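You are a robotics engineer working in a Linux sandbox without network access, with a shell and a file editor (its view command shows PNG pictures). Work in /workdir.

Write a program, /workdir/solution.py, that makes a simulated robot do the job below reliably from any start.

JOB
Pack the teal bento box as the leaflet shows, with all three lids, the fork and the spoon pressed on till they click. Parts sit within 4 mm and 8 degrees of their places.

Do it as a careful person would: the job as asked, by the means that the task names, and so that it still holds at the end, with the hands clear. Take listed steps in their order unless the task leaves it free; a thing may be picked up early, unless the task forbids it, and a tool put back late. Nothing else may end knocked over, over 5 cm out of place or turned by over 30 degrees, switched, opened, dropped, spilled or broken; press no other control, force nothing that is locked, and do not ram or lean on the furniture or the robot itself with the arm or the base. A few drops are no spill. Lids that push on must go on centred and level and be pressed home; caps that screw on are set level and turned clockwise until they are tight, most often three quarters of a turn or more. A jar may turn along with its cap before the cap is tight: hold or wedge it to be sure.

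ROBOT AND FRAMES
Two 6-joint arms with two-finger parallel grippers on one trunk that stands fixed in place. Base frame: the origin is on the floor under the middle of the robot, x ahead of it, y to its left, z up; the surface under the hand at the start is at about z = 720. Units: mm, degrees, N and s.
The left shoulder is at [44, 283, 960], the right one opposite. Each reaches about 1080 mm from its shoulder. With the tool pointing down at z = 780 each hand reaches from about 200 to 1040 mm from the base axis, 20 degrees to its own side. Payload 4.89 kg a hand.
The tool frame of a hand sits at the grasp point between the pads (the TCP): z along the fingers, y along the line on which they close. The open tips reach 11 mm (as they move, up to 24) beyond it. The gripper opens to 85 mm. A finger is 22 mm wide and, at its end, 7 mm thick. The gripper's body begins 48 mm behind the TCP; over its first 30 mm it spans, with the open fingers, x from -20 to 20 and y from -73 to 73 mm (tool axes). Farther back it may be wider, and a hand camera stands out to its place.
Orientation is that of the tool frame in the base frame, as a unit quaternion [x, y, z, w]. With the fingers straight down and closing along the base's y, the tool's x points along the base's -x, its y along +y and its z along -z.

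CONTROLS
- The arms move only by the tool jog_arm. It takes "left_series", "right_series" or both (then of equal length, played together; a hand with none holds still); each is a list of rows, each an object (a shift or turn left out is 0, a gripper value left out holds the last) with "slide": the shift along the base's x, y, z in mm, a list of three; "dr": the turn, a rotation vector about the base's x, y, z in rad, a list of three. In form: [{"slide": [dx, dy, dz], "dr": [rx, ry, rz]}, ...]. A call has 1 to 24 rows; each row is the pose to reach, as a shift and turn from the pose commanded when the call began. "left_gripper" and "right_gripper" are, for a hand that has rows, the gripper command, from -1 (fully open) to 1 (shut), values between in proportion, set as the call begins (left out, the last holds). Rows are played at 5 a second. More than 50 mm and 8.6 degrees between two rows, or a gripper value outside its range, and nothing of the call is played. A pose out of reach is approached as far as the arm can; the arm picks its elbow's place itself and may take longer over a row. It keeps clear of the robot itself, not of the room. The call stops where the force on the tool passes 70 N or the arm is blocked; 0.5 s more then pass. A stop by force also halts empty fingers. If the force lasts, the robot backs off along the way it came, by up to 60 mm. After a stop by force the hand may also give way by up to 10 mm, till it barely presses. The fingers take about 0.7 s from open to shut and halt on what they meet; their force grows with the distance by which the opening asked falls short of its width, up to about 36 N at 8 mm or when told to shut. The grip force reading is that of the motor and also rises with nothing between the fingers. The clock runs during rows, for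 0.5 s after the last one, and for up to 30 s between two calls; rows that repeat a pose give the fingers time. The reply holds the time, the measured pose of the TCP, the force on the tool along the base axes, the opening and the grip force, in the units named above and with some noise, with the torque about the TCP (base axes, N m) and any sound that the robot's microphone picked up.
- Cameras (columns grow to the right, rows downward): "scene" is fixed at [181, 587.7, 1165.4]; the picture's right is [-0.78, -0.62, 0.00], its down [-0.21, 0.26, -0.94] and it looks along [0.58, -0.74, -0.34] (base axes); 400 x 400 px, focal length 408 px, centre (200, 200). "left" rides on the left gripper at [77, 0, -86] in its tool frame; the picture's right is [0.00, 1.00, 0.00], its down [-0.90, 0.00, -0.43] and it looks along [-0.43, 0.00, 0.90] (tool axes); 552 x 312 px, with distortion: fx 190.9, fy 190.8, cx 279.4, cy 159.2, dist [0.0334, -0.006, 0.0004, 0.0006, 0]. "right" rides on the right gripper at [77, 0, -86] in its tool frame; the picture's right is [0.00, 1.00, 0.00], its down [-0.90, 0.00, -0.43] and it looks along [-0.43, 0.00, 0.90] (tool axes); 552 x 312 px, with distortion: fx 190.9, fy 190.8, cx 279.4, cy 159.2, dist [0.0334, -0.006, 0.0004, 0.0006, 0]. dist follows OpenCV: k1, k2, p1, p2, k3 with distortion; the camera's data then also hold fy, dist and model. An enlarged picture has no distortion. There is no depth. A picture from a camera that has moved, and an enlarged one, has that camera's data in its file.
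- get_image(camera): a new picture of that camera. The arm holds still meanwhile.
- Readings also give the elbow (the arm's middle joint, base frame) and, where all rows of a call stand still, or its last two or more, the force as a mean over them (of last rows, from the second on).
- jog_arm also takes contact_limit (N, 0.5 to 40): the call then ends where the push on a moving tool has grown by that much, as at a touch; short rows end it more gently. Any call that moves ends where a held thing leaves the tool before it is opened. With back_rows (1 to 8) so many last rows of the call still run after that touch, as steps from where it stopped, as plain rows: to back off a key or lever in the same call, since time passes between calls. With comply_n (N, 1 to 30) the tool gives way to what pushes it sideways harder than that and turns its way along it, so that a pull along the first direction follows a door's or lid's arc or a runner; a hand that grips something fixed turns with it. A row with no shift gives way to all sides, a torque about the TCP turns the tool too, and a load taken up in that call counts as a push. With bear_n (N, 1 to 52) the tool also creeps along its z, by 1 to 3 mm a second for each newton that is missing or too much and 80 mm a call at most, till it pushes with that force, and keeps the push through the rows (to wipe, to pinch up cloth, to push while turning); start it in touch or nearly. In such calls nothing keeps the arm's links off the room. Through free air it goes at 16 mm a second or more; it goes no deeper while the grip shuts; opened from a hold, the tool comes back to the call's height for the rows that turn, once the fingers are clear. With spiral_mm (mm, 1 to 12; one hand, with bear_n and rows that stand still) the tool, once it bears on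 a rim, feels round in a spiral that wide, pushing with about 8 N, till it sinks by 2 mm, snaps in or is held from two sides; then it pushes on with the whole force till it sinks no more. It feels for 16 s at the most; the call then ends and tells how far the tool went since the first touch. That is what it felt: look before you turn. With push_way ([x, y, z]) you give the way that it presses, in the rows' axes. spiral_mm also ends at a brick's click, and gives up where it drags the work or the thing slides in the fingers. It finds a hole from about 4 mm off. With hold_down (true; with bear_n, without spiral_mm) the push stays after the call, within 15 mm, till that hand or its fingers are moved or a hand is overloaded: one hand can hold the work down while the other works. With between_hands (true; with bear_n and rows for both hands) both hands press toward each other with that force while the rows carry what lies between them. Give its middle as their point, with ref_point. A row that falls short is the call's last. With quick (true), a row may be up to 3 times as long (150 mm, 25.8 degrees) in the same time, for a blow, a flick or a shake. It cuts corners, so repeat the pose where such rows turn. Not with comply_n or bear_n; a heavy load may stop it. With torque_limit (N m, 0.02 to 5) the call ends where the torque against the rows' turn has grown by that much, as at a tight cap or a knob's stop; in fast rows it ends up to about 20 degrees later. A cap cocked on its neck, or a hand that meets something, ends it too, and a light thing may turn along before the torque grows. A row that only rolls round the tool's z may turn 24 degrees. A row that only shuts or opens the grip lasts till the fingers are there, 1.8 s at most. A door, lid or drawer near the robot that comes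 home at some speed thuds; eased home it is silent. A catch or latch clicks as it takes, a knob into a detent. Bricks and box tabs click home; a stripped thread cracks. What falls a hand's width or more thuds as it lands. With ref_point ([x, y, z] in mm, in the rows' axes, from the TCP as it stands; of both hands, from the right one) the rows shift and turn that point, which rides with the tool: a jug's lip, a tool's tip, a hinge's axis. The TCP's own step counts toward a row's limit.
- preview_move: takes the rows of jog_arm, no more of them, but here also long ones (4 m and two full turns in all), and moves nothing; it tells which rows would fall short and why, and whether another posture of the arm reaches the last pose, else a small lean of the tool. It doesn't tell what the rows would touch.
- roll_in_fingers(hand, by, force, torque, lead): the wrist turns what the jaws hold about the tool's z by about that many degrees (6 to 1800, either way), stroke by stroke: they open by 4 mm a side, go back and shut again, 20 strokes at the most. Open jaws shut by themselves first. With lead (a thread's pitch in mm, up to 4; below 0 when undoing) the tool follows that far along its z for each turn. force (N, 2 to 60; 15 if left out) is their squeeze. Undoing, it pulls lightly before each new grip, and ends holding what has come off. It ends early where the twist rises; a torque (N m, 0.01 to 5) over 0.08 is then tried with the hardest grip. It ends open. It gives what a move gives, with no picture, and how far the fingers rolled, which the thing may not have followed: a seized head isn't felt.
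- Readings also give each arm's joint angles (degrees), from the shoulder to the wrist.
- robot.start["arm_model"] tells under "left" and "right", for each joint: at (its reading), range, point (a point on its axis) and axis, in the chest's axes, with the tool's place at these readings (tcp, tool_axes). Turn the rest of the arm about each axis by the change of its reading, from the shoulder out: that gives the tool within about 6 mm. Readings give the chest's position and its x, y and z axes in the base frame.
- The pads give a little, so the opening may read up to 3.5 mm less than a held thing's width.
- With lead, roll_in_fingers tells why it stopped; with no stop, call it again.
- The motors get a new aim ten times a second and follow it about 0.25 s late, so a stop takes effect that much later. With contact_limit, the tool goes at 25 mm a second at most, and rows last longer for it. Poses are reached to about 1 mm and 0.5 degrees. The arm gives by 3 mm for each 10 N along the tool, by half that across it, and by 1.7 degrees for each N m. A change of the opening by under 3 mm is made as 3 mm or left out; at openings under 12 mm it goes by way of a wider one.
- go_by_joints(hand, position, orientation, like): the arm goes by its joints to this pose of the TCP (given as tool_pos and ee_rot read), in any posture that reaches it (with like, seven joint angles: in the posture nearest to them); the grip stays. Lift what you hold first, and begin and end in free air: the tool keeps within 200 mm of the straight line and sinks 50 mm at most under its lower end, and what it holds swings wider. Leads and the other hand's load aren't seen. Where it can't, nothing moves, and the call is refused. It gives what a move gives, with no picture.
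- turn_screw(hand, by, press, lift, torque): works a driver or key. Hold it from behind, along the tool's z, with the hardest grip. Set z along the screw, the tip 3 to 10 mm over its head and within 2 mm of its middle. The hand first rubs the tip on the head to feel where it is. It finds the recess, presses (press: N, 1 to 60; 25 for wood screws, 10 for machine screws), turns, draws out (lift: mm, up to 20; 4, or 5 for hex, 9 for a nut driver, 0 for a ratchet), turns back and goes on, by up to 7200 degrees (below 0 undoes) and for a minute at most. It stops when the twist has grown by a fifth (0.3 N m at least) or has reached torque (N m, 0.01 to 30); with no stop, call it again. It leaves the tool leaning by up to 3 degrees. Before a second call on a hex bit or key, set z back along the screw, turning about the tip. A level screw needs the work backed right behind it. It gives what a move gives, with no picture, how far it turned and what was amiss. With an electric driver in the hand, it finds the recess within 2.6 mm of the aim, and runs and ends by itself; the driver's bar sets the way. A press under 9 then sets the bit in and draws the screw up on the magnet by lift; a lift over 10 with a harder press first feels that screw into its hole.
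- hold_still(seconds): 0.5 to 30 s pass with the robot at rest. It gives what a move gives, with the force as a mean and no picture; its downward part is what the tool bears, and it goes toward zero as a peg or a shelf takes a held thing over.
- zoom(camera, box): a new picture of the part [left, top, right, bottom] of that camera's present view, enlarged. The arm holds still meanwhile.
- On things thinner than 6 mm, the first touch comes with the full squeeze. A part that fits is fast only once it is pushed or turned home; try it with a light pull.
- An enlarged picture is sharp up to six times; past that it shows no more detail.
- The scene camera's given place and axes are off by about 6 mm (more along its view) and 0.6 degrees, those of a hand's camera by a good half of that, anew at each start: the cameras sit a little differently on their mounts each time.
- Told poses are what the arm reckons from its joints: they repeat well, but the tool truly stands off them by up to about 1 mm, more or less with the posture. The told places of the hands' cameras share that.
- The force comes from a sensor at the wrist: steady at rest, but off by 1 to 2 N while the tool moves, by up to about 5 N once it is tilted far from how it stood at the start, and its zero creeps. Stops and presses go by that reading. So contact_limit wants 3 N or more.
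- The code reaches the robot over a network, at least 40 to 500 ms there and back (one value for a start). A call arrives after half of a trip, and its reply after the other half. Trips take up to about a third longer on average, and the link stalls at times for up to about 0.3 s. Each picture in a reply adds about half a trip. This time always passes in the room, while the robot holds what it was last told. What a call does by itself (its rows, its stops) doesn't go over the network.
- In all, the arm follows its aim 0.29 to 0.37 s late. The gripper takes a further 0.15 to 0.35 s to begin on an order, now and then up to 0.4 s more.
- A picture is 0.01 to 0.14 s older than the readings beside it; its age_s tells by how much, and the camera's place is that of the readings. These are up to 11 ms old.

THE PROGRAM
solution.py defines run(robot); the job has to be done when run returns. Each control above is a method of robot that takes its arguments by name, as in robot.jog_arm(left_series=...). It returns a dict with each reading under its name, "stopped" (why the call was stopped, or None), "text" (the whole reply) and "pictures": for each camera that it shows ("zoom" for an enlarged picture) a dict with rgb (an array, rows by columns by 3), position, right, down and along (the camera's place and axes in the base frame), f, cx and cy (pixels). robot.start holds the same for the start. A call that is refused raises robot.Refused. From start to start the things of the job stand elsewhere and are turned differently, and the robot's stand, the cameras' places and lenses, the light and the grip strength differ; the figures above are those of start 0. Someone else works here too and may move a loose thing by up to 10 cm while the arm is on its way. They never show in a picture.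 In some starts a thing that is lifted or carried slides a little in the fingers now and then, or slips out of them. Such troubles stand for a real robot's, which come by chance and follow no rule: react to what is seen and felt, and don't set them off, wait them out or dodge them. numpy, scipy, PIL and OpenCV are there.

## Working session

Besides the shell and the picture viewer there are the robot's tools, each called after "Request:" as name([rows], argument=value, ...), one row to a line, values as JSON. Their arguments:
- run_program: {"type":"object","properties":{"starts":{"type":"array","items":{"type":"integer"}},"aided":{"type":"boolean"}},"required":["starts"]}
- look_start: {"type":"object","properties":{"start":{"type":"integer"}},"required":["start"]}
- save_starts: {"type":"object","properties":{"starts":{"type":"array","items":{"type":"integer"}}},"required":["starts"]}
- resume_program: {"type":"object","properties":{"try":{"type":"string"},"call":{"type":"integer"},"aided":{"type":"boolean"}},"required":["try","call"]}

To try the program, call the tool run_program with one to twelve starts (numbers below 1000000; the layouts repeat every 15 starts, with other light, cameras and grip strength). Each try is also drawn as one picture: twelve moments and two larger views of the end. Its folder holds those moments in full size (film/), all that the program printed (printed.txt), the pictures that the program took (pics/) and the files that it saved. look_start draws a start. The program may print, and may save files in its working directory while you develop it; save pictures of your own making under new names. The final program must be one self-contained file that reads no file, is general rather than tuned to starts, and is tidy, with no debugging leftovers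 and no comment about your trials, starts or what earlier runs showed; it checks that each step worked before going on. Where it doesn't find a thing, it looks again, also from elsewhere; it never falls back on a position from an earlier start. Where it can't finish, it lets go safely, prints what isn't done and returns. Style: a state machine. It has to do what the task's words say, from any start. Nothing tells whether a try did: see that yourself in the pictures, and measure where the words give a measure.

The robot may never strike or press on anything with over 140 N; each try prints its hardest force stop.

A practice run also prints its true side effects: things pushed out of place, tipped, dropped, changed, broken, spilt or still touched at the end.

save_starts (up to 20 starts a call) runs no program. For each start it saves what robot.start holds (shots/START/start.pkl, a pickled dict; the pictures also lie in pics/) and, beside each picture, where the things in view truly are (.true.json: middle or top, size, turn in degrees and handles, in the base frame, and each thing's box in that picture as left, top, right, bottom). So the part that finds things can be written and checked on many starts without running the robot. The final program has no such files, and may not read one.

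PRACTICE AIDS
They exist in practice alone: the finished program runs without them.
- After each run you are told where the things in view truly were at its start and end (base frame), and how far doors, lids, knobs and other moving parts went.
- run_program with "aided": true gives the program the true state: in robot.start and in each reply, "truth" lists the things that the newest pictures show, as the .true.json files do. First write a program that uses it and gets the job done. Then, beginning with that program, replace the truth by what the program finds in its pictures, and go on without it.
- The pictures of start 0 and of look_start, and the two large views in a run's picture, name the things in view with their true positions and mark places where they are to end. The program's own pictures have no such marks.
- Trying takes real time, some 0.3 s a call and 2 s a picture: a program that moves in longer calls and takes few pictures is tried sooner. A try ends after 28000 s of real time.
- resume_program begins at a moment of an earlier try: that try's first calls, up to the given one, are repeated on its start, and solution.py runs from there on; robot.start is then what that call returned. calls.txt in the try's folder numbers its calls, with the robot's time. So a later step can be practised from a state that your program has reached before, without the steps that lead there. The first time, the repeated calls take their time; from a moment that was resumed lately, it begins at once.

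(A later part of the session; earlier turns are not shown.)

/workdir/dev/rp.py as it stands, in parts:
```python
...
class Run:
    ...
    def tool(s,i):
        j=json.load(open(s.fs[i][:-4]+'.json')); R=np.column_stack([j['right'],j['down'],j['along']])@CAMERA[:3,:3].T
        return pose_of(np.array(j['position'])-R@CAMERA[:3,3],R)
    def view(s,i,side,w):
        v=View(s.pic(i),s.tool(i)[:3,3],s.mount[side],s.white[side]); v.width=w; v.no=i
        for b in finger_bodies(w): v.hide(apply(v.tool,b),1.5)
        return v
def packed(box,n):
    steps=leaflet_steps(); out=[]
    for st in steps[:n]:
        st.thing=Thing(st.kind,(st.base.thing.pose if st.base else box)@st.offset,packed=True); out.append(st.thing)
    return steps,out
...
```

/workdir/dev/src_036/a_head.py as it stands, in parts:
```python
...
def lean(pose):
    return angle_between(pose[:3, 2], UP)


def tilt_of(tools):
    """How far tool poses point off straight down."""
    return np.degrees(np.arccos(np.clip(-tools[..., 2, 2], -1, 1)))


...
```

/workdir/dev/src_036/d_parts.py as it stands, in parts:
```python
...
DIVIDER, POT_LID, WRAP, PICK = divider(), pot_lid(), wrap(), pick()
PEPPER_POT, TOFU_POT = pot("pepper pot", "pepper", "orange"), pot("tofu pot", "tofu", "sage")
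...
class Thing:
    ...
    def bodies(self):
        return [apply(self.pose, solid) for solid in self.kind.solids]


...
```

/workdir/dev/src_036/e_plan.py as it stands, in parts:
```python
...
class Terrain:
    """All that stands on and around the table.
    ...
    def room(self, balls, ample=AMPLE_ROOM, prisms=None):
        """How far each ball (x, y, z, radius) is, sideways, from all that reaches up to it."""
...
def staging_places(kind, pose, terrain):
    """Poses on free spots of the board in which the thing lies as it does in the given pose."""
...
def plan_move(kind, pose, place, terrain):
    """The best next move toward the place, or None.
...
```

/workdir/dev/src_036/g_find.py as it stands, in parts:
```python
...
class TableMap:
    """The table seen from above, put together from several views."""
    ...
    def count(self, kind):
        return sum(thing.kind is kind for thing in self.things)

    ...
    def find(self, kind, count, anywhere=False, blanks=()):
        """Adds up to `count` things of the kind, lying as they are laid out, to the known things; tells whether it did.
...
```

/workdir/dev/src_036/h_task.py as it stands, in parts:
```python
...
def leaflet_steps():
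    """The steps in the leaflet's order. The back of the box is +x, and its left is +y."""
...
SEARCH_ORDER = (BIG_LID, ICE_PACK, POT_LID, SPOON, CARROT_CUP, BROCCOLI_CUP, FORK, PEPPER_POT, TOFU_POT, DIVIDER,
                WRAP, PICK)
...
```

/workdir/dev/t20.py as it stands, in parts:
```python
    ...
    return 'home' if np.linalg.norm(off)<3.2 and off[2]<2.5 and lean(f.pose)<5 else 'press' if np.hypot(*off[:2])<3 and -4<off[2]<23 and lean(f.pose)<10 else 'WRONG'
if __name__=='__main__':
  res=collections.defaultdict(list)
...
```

Request:
resume_program(try="037_start412", call=135, aided=true)

```text
start 412: the program ran to its end; ended at 303 s after 4 calls; force stops 0; side effects: bento tub0 is still touched; picture: runs/038_start412/film.png
truly, at the start (base frame, mm): green box divider middle [917.0, 265.0, 747.0], turned -90.0 degrees; green box divider middle [917.0, 230.0, 747.0], turned -90.0 degrees; tofu spread pot middle [1007.0, 170.0, 743.0], turned 73.0 degrees; pepper spread pot middle [977.0, 65.0, 743.0], turned -90.0 degrees; green broccoli cup middle [877.0, 168.0, 747.0], turned 50.0 degrees; yellow carrot cup middle [899.0, 31.0, 747.0], turned -143.0 degrees; pinwheel wrap middle [746.0, 223.0, 742.0], turned -94.0 degrees; red food pick middle [698.0, 54.0, 735.0], turned 62.0 degrees; pinwheel wrap middle [786.0, 41.0, 742.0], turned -46.0 degrees; red food pick middle [692.0, -20.0, 735.0], turned -103.0 degrees; blue ice pack middle [740.0, -266.0, 738.0], turned -111.0 degrees; purple pot lid middle [782.0, 142.0, 734.0], turned -65.0 degrees; purple pot lid middle [681.0, -81.0, 731.0], turned 1.0 degrees; green bento lid middle [929.0, -410.0, 746.0], turned -90.0 degrees; orange lunch fork middle [797.0,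 -406.0, 741.0], turned -90.0 degrees; pink lunch spoon middle [737.0, -406.0, 741.0], turned -90.0 degrees
truly, at the end (base frame, mm): green box divider middle [898.0, -93.0, 751.0], turned -90.0 degrees; green box divider middle [897.0, -167.0, 751.0], turned -90.0 degrees; tofu spread pot middle [813.0, 28.0, 768.0], turned 38.0 degrees; pepper spread pot middle [935.0, -205.0, 747.0], turned -172.0 degrees; green broccoli cup middle [877.0, 168.0, 747.0], turned 50.0 degrees; yellow carrot cup middle [899.0, 31.0, 747.0], turned -143.0 degrees; pinwheel wrap middle [746.0, 223.0, 742.0], turned -94.0 degrees; red food pick middle [698.0, 54.0, 735.0], turned 62.0 degrees; pinwheel wrap middle [786.0, 41.0, 742.0], turned -46.0 degrees; red food pick middle [692.0, -20.0, 735.0], turned -103.0 degrees; blue ice pack middle [740.0, -266.0, 738.0], turned -111.0 degrees; purple pot lid middle [782.0, 142.0, 734.0], turned -65.0 degrees; purple pot lid middle [681.0, -81.0, 731.0], turned 1.0 degrees; green bento lid middle [929.0, -410.0, 746.0], turned -90.0 degrees; orange lunch fork middle [797.0, -406.0, 741.0], turned -90.0 degrees; pink lunch spoon middle [737.0, -406.0, 741.0], turned -90.0 degrees
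on the tool changed by as much as was asked; the commanded pose now lies on the row's line, a
[808.9, 30.5, 794.7] [0.275, 0.938, -0.058, 0.203] [1.1, 1.6, 0.8] [-0.17, 0.17, -0.15] 46.6
{'name': 'green box divider', 'centre': [898.0, -93.0, 751.0], 'size': [3.0, 150.0, 36.0], 'yaw': -90.0, 'tilt': 0, 'foot_top_z': [733.0, 769.0]}
{'name': 'green box divider', 'centre': [897.0, -167.0, 751.0], 'size': [3.0, 150.0, 36.0], 'yaw': -90.0, 'tilt': 0, 'foot_top_z': [733.0, 769.0]}
{'name': 'tofu spread pot', 'centre': [813.0, 28.0, 768.0], 'size': [47.0, 47.0, 28.0], 'yaw': 38.0, 'tilt': 2, 'foot_top_z': [753.0, 783.0]}
{'name': 'pepper spread pot', 'centre': [935.0, -205.0, 747.0], 'size': [47.0, 47.0, 28.0], 'yaw': -172.0, 'tilt': 0, 'foot_top_z': [733.0, 761.0]}
{'name': 'green broccoli cup', 'centre': [877.0, 168.0, 747.0], 'size': [48.0, 48.0, 36.0], 'yaw': 50.0, 'tilt': 0, 'foot_top_z': [729.0, 765.0]}
{'name': 'yellow carrot cup', 'centre': [899.0, 31.0, 747.0], 'size': [48.0, 48.0, 36.0], 'yaw': -143.0, 'tilt': 0, 'foot_top_z': [729.0, 765.0]}
{'name': 'pinwheel wrap', 'centre': [746.0, 223.0, 742.0], 'size': [42.0, 42.0, 26.0], 'yaw': -94.0, 'tilt': 0, 'foot_top_z': [729.0, 755.0]}
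{'name': 'red food pick', 'centre': [698.0, 54.0, 735.0], 'size': [13.0, 13.0, 35.0], 'yaw': 62.0, 'tilt': 88, 'foot_top_z': [726.0, 743.0]}
{'name': 'pinwheel wrap', 'centre': [786.0, 41.0, 742.0], 'size': [42.0, 42.0, 26.0], 'yaw': -46.0, 'tilt': 0, 'foot_top_z': [729.0, 755.0]}
{'name': 'red food pick', 'centre': [692.0, -20.0, 735.0], 'size': [13.0, 13.0, 35.0], 'yaw': -103.0, 'tilt': 88, 'foot_top_z': [726.0, 743.0]}
{'name': 'blue ice pack', 'centre': [740.0, -266.0, 738.0], 'size': [120.0, 46.0, 18.0], 'yaw': -111.0, 'tilt': 0, 'foot_top_z': [729.0, 747.0]}
{'name': 'purple pot lid', 'centre': [782.0, 142.0, 734.0], 'size': [54.0, 54.0, 10.0], 'yaw': -65.0, 'tilt': 0, 'foot_top_z': [729.0, 739.0]}
{'name': 'purple pot lid', 'centre': [681.0, -81.0, 731.0], 'size': [54.0, 54.0, 10.0], 'yaw': 1.0, 'tilt': 14, 'foot_top_z': [720.0, 743.0]}
{'name': 'green bento lid', 'centre': [929.0, -410.0, 746.0], 'size': [236.0, 166.0, 35.0], 'yaw': -90.0, 'tilt': 0, 'foot_top_z': [729.0, 764.0]}
{'name': 'orange lunch fork', 'centre': [797.0, -406.0, 741.0], 'size': [126.0, 22.0, 9.0], 'yaw': -90.0, 'tilt': 0, 'foot_top_z': [737.0, 746.0]}
{'name': 'pink lunch spoon', 'centre': [737.0, -406.0, 741.0], 'size': [126.0, 26.0, 9.0], 'yaw': -90.0, 'tilt': 0, 'foot_top_z': [737.0, 746.0]}
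```

```bash
cd /workdir && cp dev/final_037.py solution.py && cmp solution.py runs/037_start412/solution.py && echo restored; cat dev/rp.py; sed -n 1,400p src/d_*.py | grep -n "class TableMap" 
```

```text
restored
"""Views rebuilt from the pictures that a run saved."""
import sys,json,pickle,os,numpy as np,cv2
from PIL import Image
sys.path.insert(0,'/workdir/dev')
from pm import zooms
import glob
G={}
exec(compile(''.join(open(f).read() for f in sorted(glob.glob(os.environ.get('SRC','/workdir/src')+'/[a-y]_*.py'))),'sol','exec'),G)
globals().update({k:v for k,v in G.items() if not k.startswith('__')})
np.set_printoptions(precision=1,suppress=True,linewidth=200)
class Run:
    def __init__(s,run):
        s.run=run; s.fs,s.zc=zooms(run); cache=f'/workdir/runs/{run}/cal.pkl'
        if os.path.exists(cache): s.mount,s.white,s.board=pickle.load(open(cache,'rb')); return
        s.mount={-1:np.zeros(7),1:np.zeros(7)}; s.white={-1:white_of(s.pic(0)['rgb']),1:white_of(s.pic(6)['rgb'])}; s.board={}
        box=find_box(s.view(0,-1,85))
        for side,first in((-1,1),(1,6)):
            vs=[s.view(first+k,side,w) for k,w in enumerate((85,70,55,40,25))]
            m,f=calibrate(vs,box); print('cal',side,f.match,f.pose[:3,3]); s.mount[side]=m; s.board[side]=box=f.pose
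        pickle.dump((s.mount,s.white,s.board),open(cache,'wb'))
    def pic(s,i):
        j=json.load(open(s.fs[i][:-4]+'.json')); j['rgb']=np.array(Image.open(s.fs[i]).convert('RGB')); return j
    def tool(s,i):
        j=json.load(open(s.fs[i][:-4]+'.json')); R=np.column_stack([j['right'],j['down'],j['along']])@CAMERA[:3,:3].T
        return pose_of(np.array(j['position'])-R@CAMERA[:3,3],R)
    def view(s,i,side,w):
        v=View(s.pic(i),s.tool(i)[:3,3],s.mount[side],s.white[side]); v.width=w; v.no=i
        for b in finger_bodies(w): v.hide(apply(v.tool,b),1.5)
        return v
def packed(box,n):
    steps=leaflet_steps(); out=[]
    for st in steps[:n]:
        st.thing=Thing(st.kind,(st.base.thing.pose if st.base else box)@st.offset,packed=True); out.append(st.thing)
    return steps,out
def draw(view,kind,pose,terrain=None,reach=1.2,scale=1.5):
    im=cv2.resize((np.clip(view.rgb,0,1)*255*(0.6+0.4*view.clear[...,None])).astype(np.uint8),None,fx=scale,fy=scale)
    sp,_,_=outline_points(kind.outline,pose,view)
    for p in view.project(apply(pose,sp)): cv2.circle(im,tuple(((p+.5)*scale).astype(int).tolist()),1,(255,255,255),-1)
    for p in find_edges(kind.outline,pose,view,reach,terrain)['pixels']: cv2.circle(im,tuple(((p+.5)*scale).astype(int).tolist()),1,(0,255,255),-1)
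    return im
def show(ims,cols=2,name='/tmp/m.png'):
    ims=ims+[0*ims[0]]*(-len(ims)%cols)
    Image.fromarray(np.vstack([np.hstack(ims[k:k+cols]) for k in range(0,len(ims),cols)])).save(name)
```

```bash
cd /workdir && ls src; awk '/^class TableMap/,/^def [a-z_]+\(/' src/*.py | head -170
```

```text
a_head.py
b_robot.py
c_vision.py
d_parts.py
e_plan.py
f_hand.py
g_find.py
h_task.py
class TableMap:
    """The table seen from above, put together from several views."""

    def __init__(self, views, board, box, things):
        self.views, self.board, self.things = views, board, list(things)
        self.terrain = Terrain(board, box, things)
        xs, ys = np.arange(-280, 260, CELL), np.arange(-480, 480, CELL)
        cells = block(xs, ys, (0,)).reshape(len(xs), len(ys), 3)
        self.origin = cells[0, 0, :2].copy()
        self.leaflet = (cells[..., 0] > 160) & (np.abs(cells[..., 1]) < 270)
        self.ground = apply(board, cells)
        heights = self.terrain.height(self.ground).astype(np.float32)
        self.ground[..., 2] = cv2.medianBlur(cv2.morphologyEx(heights, cv2.MORPH_OPEN, np.ones((8, 8))), 3)

    def count(self, kind):
        return sum(thing.kind is kind for thing in self.things)

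    def cells_of(self, bodies):
        return footprint([apply(inverse(self.board), body) for body in bodies], self.leaflet.shape, self.origin)

    def colour(self, views, colours, height, anywhere=False):
        """How much of the colours lies at that height over each cell, known things and as a rule the leaflet aside."""
        total, weight = 0.0, 0.01
        for view in views:
            pixels = view.project(self.ground + height * UP)
            clear = view.sample(view.clear, pixels)
            total, weight = total + clear * view.sample(view.mask(*colours), pixels), weight + clear
        colour = total / weight * (anywhere | ~self.leaflet)
        for thing in self.things:
            cells = self.cells_of(thing.bodies())
            if np.sum(colour * cells) > 0.2 * cells.sum():
                colour *= 1 - widened(cells, 2)
        return colour

    def likely_poses(self, kind, count, anywhere):
        poses, filters = zip(*stencils(kind))
        colour = self.colour(self.views, kind.colours, apply(poses[0], kind.outline.bodies[0])[:, 2].mean(), anywhere)
        scores = np.array([cv2.filter2D(colour, -1, one, borderType=cv2.BORDER_CONSTANT) for one in filters])
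        best, found = scores.max(axis=0), []
        while len(found) < count and best.max() > 0.15:
            cell = np.unravel_index(np.argmax(best), best.shape)
            rest = poses[np.argmax(scores[:, cell[0], cell[1]])]
            found.append(pose_of(self.ground[cell], self.board[:3, :3]) @ rest)
            best[widened(self.cells_of([apply(found[-1], kind.points)]), 6) > 0] = 0
        return found

    def confirm(self, kind, pose):
        """The best fit of a thing at the pose, either way round; None unless outline and colour agree."""
        views = [view for view in self.views
                 if view.sample(view.clear, view.project(apply(pose, kind.filling))).mean() > 0.3]
        if not views:
            return None
        middle = shift(*apply(pose, kind.middle))
        lopsided = len(kind.turns) == 1 or kind is PICK
        starts = [middle @ turn("z", about) @ inverse(middle) @ pose for about in (0, 180)[:1 + lopsided]]
        best = max((fit(kind.outline, start, views, (8, 8, 5, 6, 6, 8), 8, self.terrain) for start in starts),
                   key=lambda one: one.match)
        return best if best.match > 0.45 and colour_share(kind, best.pose, views, self.terrain) > 0.65 else None

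    def find(self, kind, count, anywhere=False, blanks=()):
        """Adds up to `count` things of the kind, lying as they are laid out, to the known things; tells whether it did.

        If they may be `anywhere`, it also looks by the leaflet. Spots that proved blank are passed over.
        """
        known = len(self.things)
        fits = [self.confirm(kind, pose) for pose in self.likely_poses(kind, count + 2, anywhere)]
        for one in sorted(filter(None, fits), key=lambda one: -one.match):
            thing, spots = Thing(kind, one.pose, afar=True), [other.middle for other in self.things] + list(blanks)
            if len(self.things) < known + count and all(np.linalg.norm(thing.middle - spot) > 12 for spot in spots):
                self.things.append(thing)
        return len(self.things) > known

    def guess(self, kind, blanks):
        """Adds a vague thing where most of the kind's colour is left, away from the spots that proved blank.

        Tells whether there is such a place.
        """
        views, guesses = [without_lookalikes(view, kind, self.things, True) for view in self.views], []
        for height in (3, 15, 30):
            colour = self.colour(views, kind.outline.colours, height)
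            colour = cv2.GaussianBlur(colour, (0, 0), min(kind.radius / 3, 12) / CELL)
            for blank in blanks:
                colour *= np.linalg.norm(self.ground - blank, axis=2) > 35
            cell = np.unravel_index(np.argmax(colour), colour.shape)
            guesses.append((colour[cell], self.ground[cell] + height * UP))
        share, spot = max(guesses, key=lambda guess: guess[0])
        if share > 0.04:
            self.things.append(Thing(kind, shift(*(spot - kind.middle)), vague=True))
        return share > 0.04


# ---------------------------------------------------------------------------------------------
# The job
# ---------------------------------------------------------------------------------------------

@dataclass(eq=False)
class Step:
    """One part's place, given in the frame of the box or of the part of the `base` step.

    The part meets its seat `entry` mm above its place, and the jaws let go of it `short` mm above
    it. If it is then too high or has yet to click, the shut fingers press on its `spot` with `force`.
    """
    name: str
    kind: Kind
    offset: np.ndarray
    entry: float
    base: "Step" = None
    short: float = 0.0
    spot: tuple = None
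    force: float = 15.0
    clicks: bool = False
    thing: Thing = None
    clicked: bool = False
    tries: int = 0
    fumbles: int = 0
    misses: int = 0
    pushes: int = 0
    leeway: float = 0.0


def leaflet_steps():
```

```bash
cd /workdir && cat > /tmp/s.py <<'E'
import sys; sys.path.insert(0,'/workdir/dev')
from rp import *
def survey(run, verbose=True):
    r=Run(run)
    views=[r.view(i,1,85) for i in range(11,15)]+[r.view(i,-1,85) for i in range(15,19)]
    box=r.board[-1]
    table=TableMap(views,box,box,[])
    needed=[s.kind for s in leaflet_steps()]
    for kind in SEARCH_ORDER:
        table.find(kind,needed.count(kind))
        if table.count(kind)<needed.count(kind): print(run,'MISSING',kind.name,needed.count(kind)-table.count(kind))
    if verbose:
        for t in table.things: print(t.kind.name,t.middle,round(lean(t.pose)))
    return r,views,table
if __name__=='__main__':
    r,views,table=survey(sys.argv[1])
E
python /tmp/s.py 037_start412; grep -n "class Terrain" -A75 src/*.py | cut -d- -f3-
```

```text
cal -1 0.9249174917491749 [ 897.7 -130.5  729.1]
cal 1 0.9761336515513126 [ 898.2 -129.8  729.2]
big lid [ 929.7 -410.5  746.3] 1
ice pack [ 740.6 -266.1  735.6] 6
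pot lid [783.1 142.3 733.9] 3
pot lid [682.2 -81.  730.8] 13
spoon [ 737.6 -406.2  741.1] 1
carrot cup [900.4  31.1 747.7] 2
broccoli cup [878.3 168.4 746.5] 2
fork [ 797.7 -406.3  741.4] 1
pepper pot [978.4  65.3 743.1] 0
tofu pot [1008.6  170.2  742.4] 1
divider [918.5 230.9 747.1] 1
divider [918.6 265.6 746.8] 1
wrap [787.1  41.3 742. ] 2
wrap [746.6 223.3 740.5] 1
pick [692.7 -20.3 734.8] 87
pick [698.3  54.9 735. ] 91
src/e_plan.py:41:class Terrain:
    """All that stands on and around the table.

    The `known` prisms are really there. The rest give the leaflet a wide berth, which shrinks by `leeway`.
    """

    def __init__(self, board, box, things, leeway=0.0):
        self.board = board
        ground = [block((-1500, 1500), (-1500, 1500), (TABLE_Z - BOARD_Z,)), block(*BOARD, (0,))]
        neighbours = [block((-400, 600), (side * 520, side * 1200), (120,)) for side in (1, -1)]
        leaflet = [apply(shift(x=157 + leeway) @ turn("z", about),
                         block((0.55 * low, 400), (leeway - 255, 255 - leeway), (high,)))
                   for low, high in zip(LEAFLET_STEPS, LEAFLET_STEPS[1:]) for about in (7, -7)]
        bodies = [apply(board, body) for body in ground + neighbours + fixtures()]
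        bodies += [apply(box, body) for body in box_solids()] + [body for thing in things for body in thing.bodies()]
        self.known = [Prism(body) for body in bodies]
        self.prisms = self.known + [Prism(apply(board, body)) for body in leaflet]

    def room(self, balls, ample=AMPLE_ROOM, prisms=None):
        """How far each ball (x, y, z, radius) is, sideways, from all that reaches up to it."""
        flat = balls.reshape(-1, 4)
        order = np.argsort(flat[:, 2] - flat[:, 3])
        flat = np.asfortranarray(flat[order])
        bottoms, room = flat[:, 2] - flat[:, 3], np.full(len(flat), ample)
        for prism in prisms or self.prisms:
            index, gaps = prism.near(flat[:np.searchsorted(bottoms, prism.top + 0.5)], ample)
            room[order[index]] = np.minimum(room[order[index]], gaps)
        return room.reshape(balls.shape[:-1])

    def lift_for(self, balls, room):
        """How far the balls must rise to pass over all that lies within `room` of them."""
        flat = np.asfortranarray(balls.reshape(-1, 4))
        lift = -np.inf
        for prism in self.prisms:
            index, gaps = prism.near(flat, room)
            close = flat[index[gaps < room]]
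            lift = max(lift, np.max(prism.top - close[:, 2] + close[:, 3], initial=-np.inf))
        return lift

    def height(self, points):
        """The height of the highest thing under or over each point."""
        flat = np.asfortranarray(np.insert(points.reshape(-1, 3), 3, 0, axis=1))
        heights = np.full(len(flat), -np.inf)
        for prism in self.known:
            index, gaps = prism.near(flat, 0.0)
            heights[index[gaps < 0]] = np.maximum(heights[index[gaps < 0]], prism.top)
        return heights.reshape(points.shape[:-1])

    def sunk(self, level):
        """How far a level that must be the board's was measured too low."""
        depth = self.board[2, 3] - level
        return depth if 0 < depth < 4 else 0.0

    def shows(self, points, eye):
        """Which points can be seen from the eye."""
        rays = points[:, None] + np.arange(2, 120, 2.0)[:, None] * unit(eye - points)[:, None]
        return self.room(np.insert(rays + 2 * UP, 3, 0, axis=2), 1.0, self.known).min(axis=1) > 0.5


@cache
def jaw_pose(width, low, top, tilt):
    """The tool pose, tilted about y, whose pads reach down to `low` and meet the faces at x = 0."""
    pose = turn("y", tilt) @ DOWN
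    pose[2, 3] = low - apply(pose, block((-11, 11), (0,), (tip_of(width),)))[:, 2].min()
    pad = apply(pose, block(np.linspace(-11, 11, 23), (0,), tip_of(width) - np.arange(0, 36)))
    pose[0, 3] = -pad[pad[:, 2] <= top, 0].mean()
    return pose


@cache
def tools_for(kind, hold):
    """The tool poses of a hold in the frame that the thing rests in, and what each costs."""
    axis = shift(z=hold.width / 2)
    options = [(shift(station) @ axis @ turn("x", roll) @ inverse(axis) @ turn("z", about) @ shift(*offset)
                @ jaw_pose(hold.width, hold.low, hold.top, tilt),
                hold.cost + math.hypot(station - hold.stations[0], offset[0]) / min(kind.radius / 6, 15))
```

```bash
cd /workdir && sed -n 1,40p src/e_plan.py; sed -n 104,420p src/e_plan.py
```

```text
# ---------------------------------------------------------------------------------------------
# Planning
# ---------------------------------------------------------------------------------------------

HOVER = 45.0
AMPLE_ROOM = 14.0
# How much wider than a thing the jaws stand at the least, to take it, to let it go and to pass it on.
TAKING_GAP, LEAVING_GAP, PASSING_GAP = 5.0, 3.5, 16.0
# A push begins this far from a thing, at need over its edge, and goes on for so many steps of this length.
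RUN_UPS, PUSH_COUNTS, PUSH_STEP = (18, 11, 6, 1, -6), (2, 4, 6, 9), 7.0
# It is made with the shut fingers, or with one of the open ones.
PUSH_OPENINGS = (0, 44)
# The table ends close before the board. What may roll on, straight or in a circle, is kept this much farther from there.
ROLLING_WAY, CIRCLING_WAY = 70.0, 9.0
# The leaflet leans back behind the board. It is kept clear of as if it were a stair with these heights.
LEAFLET_STEPS = (-9, 20, 45, 65, 80, 100, 130, 180, 240, 300)


class Prism:
    """The space under a convex body."""

    def __init__(self, body):
        corners = cv2.convexHull(body[:, :2].astype(np.float32))
        corners = cv2.approxPolyDP(corners, 0.2, True)[:, 0].astype(float)
        normals = unit(np.roll(corners, -1, axis=0) - corners)[:, ::-1] * (1, -1)
        self.normals = normals * np.sign(normals[0] @ (corners[0] - corners.mean(axis=0)))
        self.offsets = np.sum(self.normals * corners, axis=1)
        self.low, self.high, self.top = corners.min(axis=0), corners.max(axis=0), body[:, 2].max()

    def near(self, balls, reach):
        """The numbers of the balls that come within `reach` of it from the side, and their distances."""
        x, y, _, radius = balls.T
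        reach = reach + radius
        index = np.flatnonzero((x > self.low[0] - reach) & (x < self.high[0] + reach)
                               & (y > self.low[1] - reach) & (y < self.high[1] + reach))
        return index, (balls[index, :2] @ self.normals.T - self.offsets).max(axis=1) - radius[index]


    pose[2, 3] = low - apply(pose, block((-11, 11), (0,), (tip_of(width),)))[:, 2].min()
    pad = apply(pose, block(np.linspace(-11, 11, 23), (0,), tip_of(width) - np.arange(0, 36)))
    pose[0, 3] = -pad[pad[:, 2] <= top, 0].mean()
    return pose


@cache
def tools_for(kind, hold):
    """The tool poses of a hold in the frame that the thing rests in, and what each costs."""
    axis = shift(z=hold.width / 2)
    options = [(shift(station) @ axis @ turn("x", roll) @ inverse(axis) @ turn("z", about) @ shift(*offset)
                @ jaw_pose(hold.width, hold.low, hold.top, tilt),
                hold.cost + math.hypot(station - hold.stations[0], offset[0]) / min(kind.radius / 6, 15))
               for station, roll, about, offset, tilt
               in product(hold.stations, hold.rolls, hold.turns, hold.offsets, hold.tilts)]
    return [np.array(column) for column in zip(*options)]


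def rate_poses(side, poses, opening, terrain):
    """For each tool pose: what it costs to go down to it with the jaws so open, and the room around them."""
    _, first, back = np.unique(np.round(poses.reshape(-1, 16) + 1e-4, 2) + 0.0, axis=0, return_index=True,
                               return_inverse=True)
    poses = poses[first]
    reach = np.minimum(spare_reach(side, poses), spare_reach(side, shift(z=HOVER) @ poses))
    roll = np.abs(roll_of(side, poses))
    tilt = tilt_of(poses)
    able = (reach > 5) & (roll < ROLL_LIMIT) & (tilt < 62)
    rooms = np.zeros(len(poses))
    rooms[able] = terrain.room(robot_balls(side, poses[able], jaw_opening(opening))).min(axis=1)
    costs = 18 / np.maximum(rooms + 0.3, 0.3) + (tilt / 22) ** 2 + np.maximum(35 - reach, 0) / 10 + (roll / 170) ** 2
    return np.where(rooms > 0.2, costs, np.inf)[back.ravel()], rooms[back.ravel()]


@dataclass
class Move:
    """One hand's way of taking a thing and bringing it to `place`.

    That is its seat, unless it is `staged` on a free spot or passed to the other hand's `onward` move.
    """
    cost: float
    side: int
    grasp: np.ndarray
    width: float
    room: float
    place: np.ndarray
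    sink: float = 0.0
    staged: bool = False
    onward: "Move" = None


def cheapest(moves):
    return min(filter(None, moves), key=lambda move: move.cost, default=None)


def under_slanting(kind, pose, frame):
    """The frame of a thing that rests on one long edge, rolled level and set under it."""
    level = frame @ turn("x", -math.degrees(math.atan2(frame[2, 1], frame[2, 2])))
    points = apply(inverse(level) @ pose, kind.points)
    return level @ shift(0, points[:, 1].mean(), points[:, 2].min())


def takings(kind, pose, side, terrain):
    """For each hold of the thing, the moves by which the hand can take it from the pose or leave it there."""
    rest, frame = resting_frame(kind, pose)
    frames = [frame]
    if kind is DIVIDER and rest.pose[2, 2] < 0.5 and abs(frame[2, 1]) > 0.17:
        frames.append(under_slanting(kind, pose, frame))
    for (makeshift, frame), (rank, hold) in product(enumerate(frames), enumerate(rest.holds)):
        tools, base = tools_for(kind, hold)
        tools = shift(z=terrain.sunk(frame[2, 3])) @ frame @ tools
        costs, rooms = rate_poses(side, tools, hold.width + TAKING_GAP, terrain)
        moves = [Move(cost + 4 * rank + 12 * makeshift, side, grasp, hold.width, room, pose, hold.sink)
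                 for cost, grasp, room in zip(costs + base, inverse(pose) @ tools, rooms) if cost < np.inf]
        if moves:
            yield moves


def taking_cost(kind, pose, terrain):
    """What the easiest way to take the thing costs."""
    moves = cheapest(move for side in (1, -1) for moves in takings(kind, pose, side, terrain) for move in moves)
    return moves.cost if moves else np.inf


def plan_setting(moves, places, terrain):
    """The best of the moves, all by one hand and one hold, to end at one of the places; or None."""
    tools = np.array(places)[:, None] @ np.array([move.grasp for move in moves])
    costs = rate_poses(moves[0].side, tools.reshape(-1, 4, 4), moves[0].width + LEAVING_GAP, terrain)[0]
    costs = costs.reshape(len(places), -1) + [move.cost for move in moves]
    where, which = np.unravel_index(np.argmin(costs), costs.shape)
    return replace(moves[which], cost=costs.min(), place=places[where]) if costs.min() < np.inf else None


def plan_direct(kind, pose, places, terrain):
    """The best single move of a thing from its pose to one of the places, or None."""
    return cheapest(plan_setting(moves, places, terrain) for side in (1, -1) for moves in takings(kind, pose, side, terrain))


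def plan_slide(thing, place, terrain):
    """The best move that takes hold of the thing and slides it to a place close by, or None."""
    return cheapest(replace(move, place=place) for side in (1, -1)
                    for moves in takings(thing.kind, thing.pose, side, terrain)
                    for move in moves if spare_reach(side, shift(z=HOVER) @ place @ move.grasp) > 10)


def hands_clear(first, second):
    """Whether the grippers of two moves keep apart, each also while it is open and drawn back."""
    def balls(move, opening, backs):
        own = gripper_balls(round(jaw_opening(move.width + opening)))[::2]
        return np.vstack([np.column_stack([apply(move.grasp @ shift(z=-back), own[:, :3]), own[:, 3]]) for back in backs])

    for backs in ((0,), (30, 60)):
        for moving, still in ((first, second), (second, first)):
            one, other = balls(moving, PASSING_GAP, backs), balls(still, 0, (0,))
            if np.min(cdist(one[:, :3], other[:, :3]) - one[:, 3:] - other[:, 3]) < 9:
                return False
    return True


def plan_meeting(kind, first, second, terrain):
    """The first move, ending in front of the box with both hands leaning alike toward the thing; or None."""
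    down, apart = unit(first.grasp[:3, 2] + second.grasp[:3, 2]), unit(first.grasp[:3, 2] - second.grasp[:3, 2])
    axes = np.array([first.side * np.cross(apart, down), -first.side * apart, -down])
    middle = shift(*-(first.grasp + second.grasp)[:3, 3] / 2)
    options = list(product((0, 60, -60), (70, 100, 130, 160), (0, 15, -15, 30, -30)))
    poses = np.array([shift(terrain.board[0, 3] - 140, y, BOARD_Z + z) @ turn("z", about) @ pose_of(rotation=axes) @ middle
                      for y, z, about in options])
    costs = sum(rate_poses(move.side, poses @ move.grasp, move.width + PASSING_GAP, terrain)[0] for move in (first, second))
    costs += [z / 30 + abs(about) / 10 for _, z, about in options]
    costs[[terrain.lift_for(np.insert(apply(pose, kind.skin), 3, 0, axis=1), 15.0) > -15 for pose in poses]] = np.inf
    if costs.min() == np.inf:
        return None
    return replace(first, cost=first.cost + second.cost + costs.min() / 2, place=poses[np.argmin(costs)], onward=second)


def plan_passed(kind, pose, place, terrain):
    """The best move in which one hand takes the thing and the other takes it over and sets it down, or None."""
    moves = []
    for side in (1, -1):
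        firsts, seconds = sum(takings(kind, pose, side, terrain), []), sum(takings(kind, place, -side, terrain), [])
        if firsts and seconds:
            cosines = np.array([move.grasp[:3, 2] for move in firsts]) @ np.array([move.grasp[:3, 2] for move in seconds]).T
            costs = np.add.outer([move.cost for move in firsts], [move.cost for move in seconds])
            fitting = np.argwhere((cosines > -0.45) & (cosines < 0.55))
            pairs = ((firsts[one], seconds[other]) for one, other in fitting[np.argsort(costs[tuple(fitting.T)])[:5000]])
            clear = (pair for pair in pairs if hands_clear(*pair))
            moves += [plan_meeting(kind, *pair, terrain) for pair in islice(clear, 4)]
    return cheapest(moves)


@cache
def fingertips(turns, rolls=(0,), opening=0):
    """Tool poses, turned, tilted and rolled, that stand on the origin with both shut fingertips or with one."""
    half, middle = (3.5, opening / 2 + 3.5) if opening else (7, 0)
    return np.array([shift(z=half * abs(math.sin(math.radians(roll)))) @ turn("z", about) @ turn("x", roll)
                     @ jaw_pose(opening, 0, 0.2, tilt) @ shift(y=middle)
                     for about, tilt, roll in product(turns, TILTS[:9], rolls)])


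def plan_press(spot, side, terrain):
    """The best tool pose to bear on the spot with the shut fingers, or None."""
    tools = shift(*spot) @ fingertips(ANY_WAY)
    costs = rate_poses(side, shift(z=1) @ tools, 0, terrain)[0]
    return tools[np.argmin(costs)] if costs.min() < np.inf else None


def room_around(kind, poses, terrain):
    """How far each point of the thing is from the neighbours, in each of the poses."""
    points = kind.skin @ np.swapaxes(poses[..., :3, :3], -1, -2) + poses[..., None, :3, 3]
    points[..., 2] = np.maximum(points[..., 2], points[..., 2].min() + 6)
    return terrain.room(np.insert(points, 3, 1, axis=-1), 45.0)


def pushed(kind, pose, contact, step, terrain):
    """The poses that a thing slides through while a point of it is pushed on step by step, and the room around them.

    It swings as it goes, unless a neighbour keeps it straight.
    """
    spread = np.var(apply(pose, kind.skin)[:, :2], axis=0).sum()
    swinging, straight = [pose], [shift(*(number * step)) @ pose for number in range(max(PUSH_COUNTS) + 1)]
    for number in range(max(PUSH_COUNTS)):
        point = contact + number * step
        arm = (point - apply(swinging[-1], kind.middle)) * (1, 1, 0)
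        about = spin(np.cross(arm, step) / (spread + arm @ arm))
        swinging.append(pose_of(point + step, about) @ shift(*-point) @ swinging[-1])
    poses = np.array([swinging, straight])
    rooms = room_around(kind, poses, terrain)
    kept = int(np.sum(rooms[0, :5] < 0) > np.sum(rooms[1, :5] < 0) + 4)
    return poses[kept], rooms[kept]


def plan_stroke(frame, length, terrain, crowded):
    """The best hand, opening and tool pose to come down at the frame, in the crowded terrain, and go on along its x."""
    strokes = []
    for side, opening in product((1, -1), PUSH_OPENINGS):
        tools, costs = frame @ fingertips((0, 90, 180, 270), (0, 12, -12, 24, -24), opening), 0
        for along in np.linspace(0, length, 5):
            if len(tools):
                moved = shift(*(along * frame[:3, 0])) @ tools
                costs = np.maximum(costs, rate_poses(side, moved, opening, terrain if along else crowded)[0])
                tools, costs = tools[costs < 40], costs[costs < 40]
        strokes += [(cost + opening / 8, side, opening, tool) for cost, tool in zip(costs, tools)]
    return min(strokes, key=lambda stroke: stroke[0])[1:] if strokes else None


def plan_push(kind, pose, run_up, terrain, crowded, chance):
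    """The best move in which the fingers push the thing into the open, or None. They begin clear of all that is `crowded`.

    It costs what it will then cost to take the thing. By `chance` it is not the same move each time.
    """
    points = apply(pose, kind.skin)
    points[:, 2] += terrain.sunk(points[:, 2].min())
    rim = points[ConvexHull(points[:, :2]).vertices]
    low, high = points[:, 2].min(), points[:, 2].max()
    (front, back), sides = BOARD
    if kind.turns is ROUND and lean(pose) > 45:
        front += CIRCLING_WAY if kind is PICK else ROLLING_WAY
    field = np.transpose([(front, back), sides])
    options = []
    for (contact, outward), about in product(zip(*walk(rim, rim[:, :2], kind.radius / 6)), ANY_WAY):
        frame = shift(*contact[:2]) @ turn("z", heading(terrain.board) + about) @ shift(-run_up)
        if outward @ frame[:2, 0] > -0.9:
            continue
        ground = max(low, terrain.height(apply(frame, block((-3, 3), (-6, 6), (0,)))).max())
        if ground > high - max(2, (high - low) / 6):
            continue
        poses, rooms = pushed(kind, pose, contact, PUSH_STEP * frame[:3, 0], terrain)
        overlaps = np.maximum.accumulate(np.sum(rooms < 0, axis=1))
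        ends = (inverse(terrain.board) @ poses @ shift(*kind.middle))[:, :2, 3]
        astray = np.abs(ends - np.clip(ends, *field)).max(axis=1)
        swings = np.array([np.linalg.norm(turn_between(pose, one)) for one in poses])
        gains = (rooms.mean(axis=1) + np.percentile(rooms, 75, axis=1)) / 2 - astray / 4 - 6 * swings ** 2
        level = ground + min((high - ground) / 4, 4) if run_up > 9 else max(ground + 0.7, (low + high) / 2)
        options += [(gains[count] + chance.normal(0, 0.7), shift(z=level) @ frame, count, poses[count])
                    for count in PUSH_COUNTS if overlaps[count] <= overlaps[0] + 2 and astray[count] <= max(astray[0], 25)]
    moves = []
    for _, frame, count, end in sorted(options, key=lambda option: -option[0])[:60]:
        length = max(run_up - 7, 0) + count * PUSH_STEP
        stroke = len(moves) < 12 and plan_stroke(frame, length, terrain, crowded)
        if stroke:
            side, opening, tool = stroke
            moves.append(Move(taking_cost(kind, end, terrain), side, inverse(pose) @ tool, opening, high - frame[2, 3],
                              shift(*(length * frame[:3, 0])) @ pose, 5 * (high - frame[2, 3] < 6)))
    return min(moves, key=lambda move: round(min(move.cost, 60) / 3), default=None)


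def staging_places(kind, pose, terrain):
    """Poses on free spots of the board in which the thing lies as it does in the given pose."""
    lopsided = kind.turns is not ROUND or 10 < lean(pose) < 170
    rests = [turn("z", about) @ kind.settled(pose) for about in (range(0, 360, 45) if lopsided else (0,))]
    (front, back), (right, left) = BOARD
    edge = min(kind.radius + 10, 65)
    grid = block(np.arange(front + edge, back - edge, 12), np.arange(right + edge, left - edge, 12), (0,))
    grid = apply(terrain.board, grid[np.any(np.abs(grid[:, :2]) > OPEN_BOX.points[:, :2].max(axis=0) + edge, axis=1)])
    toward_edge = np.maximum(terrain.board[0, 3] + front + ROLLING_WAY - grid[:, 0], 0)
    places, remoteness = [], 0.005 * np.abs(grid[:, 1]) + 0.03 * toward_edge
    for rest in rests:
        footprint = np.unique((apply(rest, kind.shell) * (1, 1, 0)).round(1), axis=0)
        room = terrain.room(np.insert(grid[:, None] + footprint + 10 * UP, 3, 8, axis=2), 30.0).min(axis=1)
        for _ in range(3 if lopsided else 6):
            if room.max() > 0:
                spot = grid[np.argmax(room - remoteness)]
                places.append(shift(*spot) @ rest)
                room[np.linalg.norm(grid - spot, axis=1) < 90] = 0
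    return places


def alike(kind, places):
    return [place @ turn("z", about) for place in places for about in kind.turns]


def plan_staged(kind, pose, spots, terrain):
    """The best move of a thing to one of the free spots, where it is let go as low as the fingers allow; or None."""
    for height in (0, 3, 6, 11):
        move = cheapest(plan_direct(kind, pose, alike(kind, [shift(z=height) @ spot]), terrain) for spot in spots)
        if move:
            return replace(move, staged=True)
    return None


def plan_aside(kind, pose, terrain):
    """The best move of a thing to any free spot, where it lies as it does now; or None."""
    spots = [spot for spot in staging_places(kind, resting_frame(kind, pose)[0].pose, terrain) if distance(spot, pose) > 60]
    return plan_staged(kind, pose, spots[::1 + len(spots) // 9], terrain)


def plan_tipped(kind, pose, terrain):
    """The best move that lays a round thing where it can be stood up, or a lid so that it topples upright; or None."""
    spots = [spot for spot in staging_places(kind, turn("y", 72) if kind is POT_LID else LYING, terrain) if kind is POT_LID
             or plan_direct(kind, spot, alike(kind, [shift(*spot[:2, 3], terrain.board[2, 3])]), terrain)]
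    return plan_staged(kind, pose, spots[::1 + len(spots) // 12], terrain)


def plan_move(kind, pose, place, terrain):
    """The best next move toward the place, or None.

    It goes straight there or by way of a free spot. Failing that, a round thing that is not upright
    is tipped, and any other thing is passed from hand to hand.
    """
    moves = [plan_direct(kind, pose, alike(kind, [place]), terrain)]
    if moves[0] and moves[0].cost < 15:
        return moves[0]
    spots = [] if kind is DIVIDER else staging_places(kind, kind.rests[0].pose, terrain)
    onward = [(plan_direct(kind, spot, alike(kind, [place]), terrain), spot) for spot in spots]
    onward = sorted((pair for pair in onward if pair[0]), key=lambda pair: pair[0].cost)[:10]
    for second, spot in onward:
        first = plan_staged(kind, pose, [spot], terrain)
        if first:
            costs = sorted([first.cost, second.cost])
            moves.append(replace(first, cost=costs[1] + 0.2 * costs[0] + 4 + first.place[2, 3] - spot[2, 3]))
    if any(moves):
        return cheapest(moves)
    if kind.turns is not ROUND:
        return plan_passed(kind, pose, place, terrain)
    return plan_tipped(kind, pose, terrain) if lean(pose) > (125 if kind is PICK else 45) else None
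```

```bash
cd /workdir && cat > /tmp/p.py <<'E'
import sys; sys.path.insert(0,'/tmp')
from s import *
r,views,table=survey('037_start412',False)
box=r.board[1]
steps,done=packed(box,3)
things=[t for t in table.things if t.kind not in (DIVIDER,PEPPER_POT)]+done
pot=[t for t in things if t.kind is TOFU_POT][0]
terr=Terrain(box,box,[t for t in things if t is not pot])
print([p[:3,3].round() for p in staging_places(TOFU_POT,TOFU_POT.rests[0].pose,terr)])
m=plan_move(TOFU_POT,pot.pose,box@steps[3].offset,terr)
print(m.cost,m.side,m.staged,m.place[:3,3])
w=[t for t in things if t.kind is WRAP][0]
print(w.pose, [ (b.min(0),b.max(0)) for b in w.bodies()])
print(terr.room(np.array([[795,36,739,8.],[787,41,739,8.]]),30.))
E
python /tmp/p.py; grep -n "^class Thing" -A32 src/*.py | cut -d- -f3-; grep -n "^WRAP\|^def wrap\|shell" src/d_parts.py
```

```text
[array([958., 112., 729.]), array([814., 220., 729.]), array([862., 100., 729.]), array([ 767., -513.,  729.]), array([ 803., -296.,  729.]), array([742.,  87., 729.])]
9.988809224367287 1 True [742.3  87.4 729.2]
[[  1.    0.   -0.  787.6]
 [ -0.    1.    0.   41.2]
 [  0.   -0.    1.  729.2]
 [  0.    0.    0.    1. ]] [(array([765.8,  20.4, 728.5]), array([808.3,  62.2, 755.5]))]
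[-19.6 -28.5]
src/d_parts.py:204:class Thing:
    """One part, where it was last seen: from `afar` or from close by. Of a `vague` one only the spot is known.

    `shifts` counts how often it was moved out of another's way.
    """
    kind: Kind
    pose: np.ndarray
    vague: bool = False
    packed: bool = False
    afar: bool = False
    shifts: int = 0

    @property
    def middle(self):
        return apply(self.pose, self.kind.middle)

    def bodies(self):
        return [apply(self.pose, solid) for solid in self.kind.solids]


def resting_frame(kind, pose):
    """The rest that is nearest to the thing's pose, and the frame, level or not, in which it rests so."""
    downhill = math.degrees(math.atan2(-pose[2, 1], -pose[2, 0]))
    options = [(rest, pose @ turn("z", about) @ inverse(rest.pose))
               for rest in kind.rests for about in ((downhill,) if kind.turns is ROUND else kind.turns)]
    return max(options, key=lambda option: option[1][2, 2])
90:        self.shell = shell(*zip(self.points.min(axis=0), self.points.max(axis=0)), 15)
144:def wrap():
```

```bash
cd /workdir && cat > /tmp/q.py <<'E'
import sys; sys.path.insert(0,'/workdir/dev')
from rp import *
r=Run('037_start412')
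for i in list(range(33,47))+[51,54,61,64,66,72]+list(range(89,109)):
    T=r.tool(i); print(i,T[:3,3],round(float(tilt_of(T[None])[0])))
E
python /tmp/q.py; python dev/pm.py 037_start412 94-108 4; grep -n "def picture" -B1 -A32 src/*.py | cut -d- -f3-
```

```text
33 [951.1 109.  814.1] 33
34 [972.4  61.3 793.9] 32
35 [ 930.4 -201.2  828.7] 32
36 [ 906.7 -249.4  829.2] 32
37 [ 930.6 -200.3  805.1] 32
38 [ 907.  -249.7  816.9] 32
39 [1027.3  219.7  813.7] 25
40 [1003.1  171.1  794.4] 25
41 [810.   29.6 830.3] 24
42 [809.2  29.5 830. ] 24
43 [808.9  30.6 830.4] 26
44 [948.3 113.5 820.1] 27
45 [947.2 113.9 797.1] 27
46 [980.5 157.2 817.4] 26
51 [811.7  29.4 816.9] 16
54 [952.2 113.  818.3] 16
61 [811.5  28.8 829.1] 16
64 [807.1 220.  820.1] 15
66 [806.8 219.8 797.6] 15
72 [ 863.  -202.7  828.3] 16
89 [869.7  75.4 811. ] 17
90 [898.1  27.6 804.8] 17
91 [ 933.  -133.2  818.2] 16
92 [ 932.4 -133.2  803.4] 16
93 [907.9 -83.9 816.4] 16
94 [852.8 214.9 810.5] 26
95 [873.9 164.1 792.8] 25
96 [ 863.6 -134.   826.9] 24
97 [ 863.6 -134.6  803.9] 24
98 [ 809.6 -142.8  815.3] 24
99 [792.8 195.  808.2] 15
100 [743.6 221.  793.1] 14
101 [932.2 -58.4 825.5] 16
102 [933.1 -58.1 804.5] 16
103 [908.   -9.  815.9] 16
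104 [829.1   6.5 806.1] 2
105 [785.   41.  795.3] 2
106 [861.  -55.  820.1] 0
107 [860.6 -55.2 802.5] 1
108 [ 839.9 -107.   810.1] 1

src/f_hand.py:176:    def picture(self, left, top, right, bottom):
        """An enlarged picture of that part of the camera's view, with the fingers marked as hiding it."""
        reply = self.robot.zoom(camera=self.name, box=[int(left), int(top), int(right), int(bottom)])
        picture = reply["pictures"]["zoom"]
        self.listen(reply)
        if self.white is None:
            self.white = white_of(picture["rgb"])
        view = View(picture, self.pose[:3, 3], self.mount, self.white)
        view.width, self.pose = self.width, view.tool
        for body in finger_bodies(self.width):
            view.hide(apply(view.tool, body), 1.5)
        return view

    def pixels_of(self, points, pose):
        """Where the points lie in the camera's whole view when the tool is at the pose."""
        local = apply(inverse(pose @ CAMERA @ nudged(np.eye(4), self.mount)), points)
        return local[:, :2] / np.maximum(local[:, 2:], 30) * self.lens["f"] + (self.lens["cx"], self.lens["cy"])

    def drawn_back(self, pose, points):
        """The pose, raised and shifted toward the camera's side until the view takes in all the points."""
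        for _ in range(6):
            pixels = self.pixels_of(points, pose)
            if np.all((pixels > 0) & (pixels < self.view_size)):
                break
            pose = self.within_reach(shift(*(8 * pose[:2, 0]), 10) @ pose)
        return pose

    def look_at(self, points):
        """A picture that shows the points as large as it can."""
        pixels = self.pixels_of(points, self.pose)
        low, high = np.clip([pixels.min(axis=0), pixels.max(axis=0)], 0, self.view_size)
        half = np.clip(np.max((high - low + 8) / self.view_size), 0.2, 0.8) * self.view_size / 2
        middle = np.clip((low + high) / 2, half, self.view_size - half)
```

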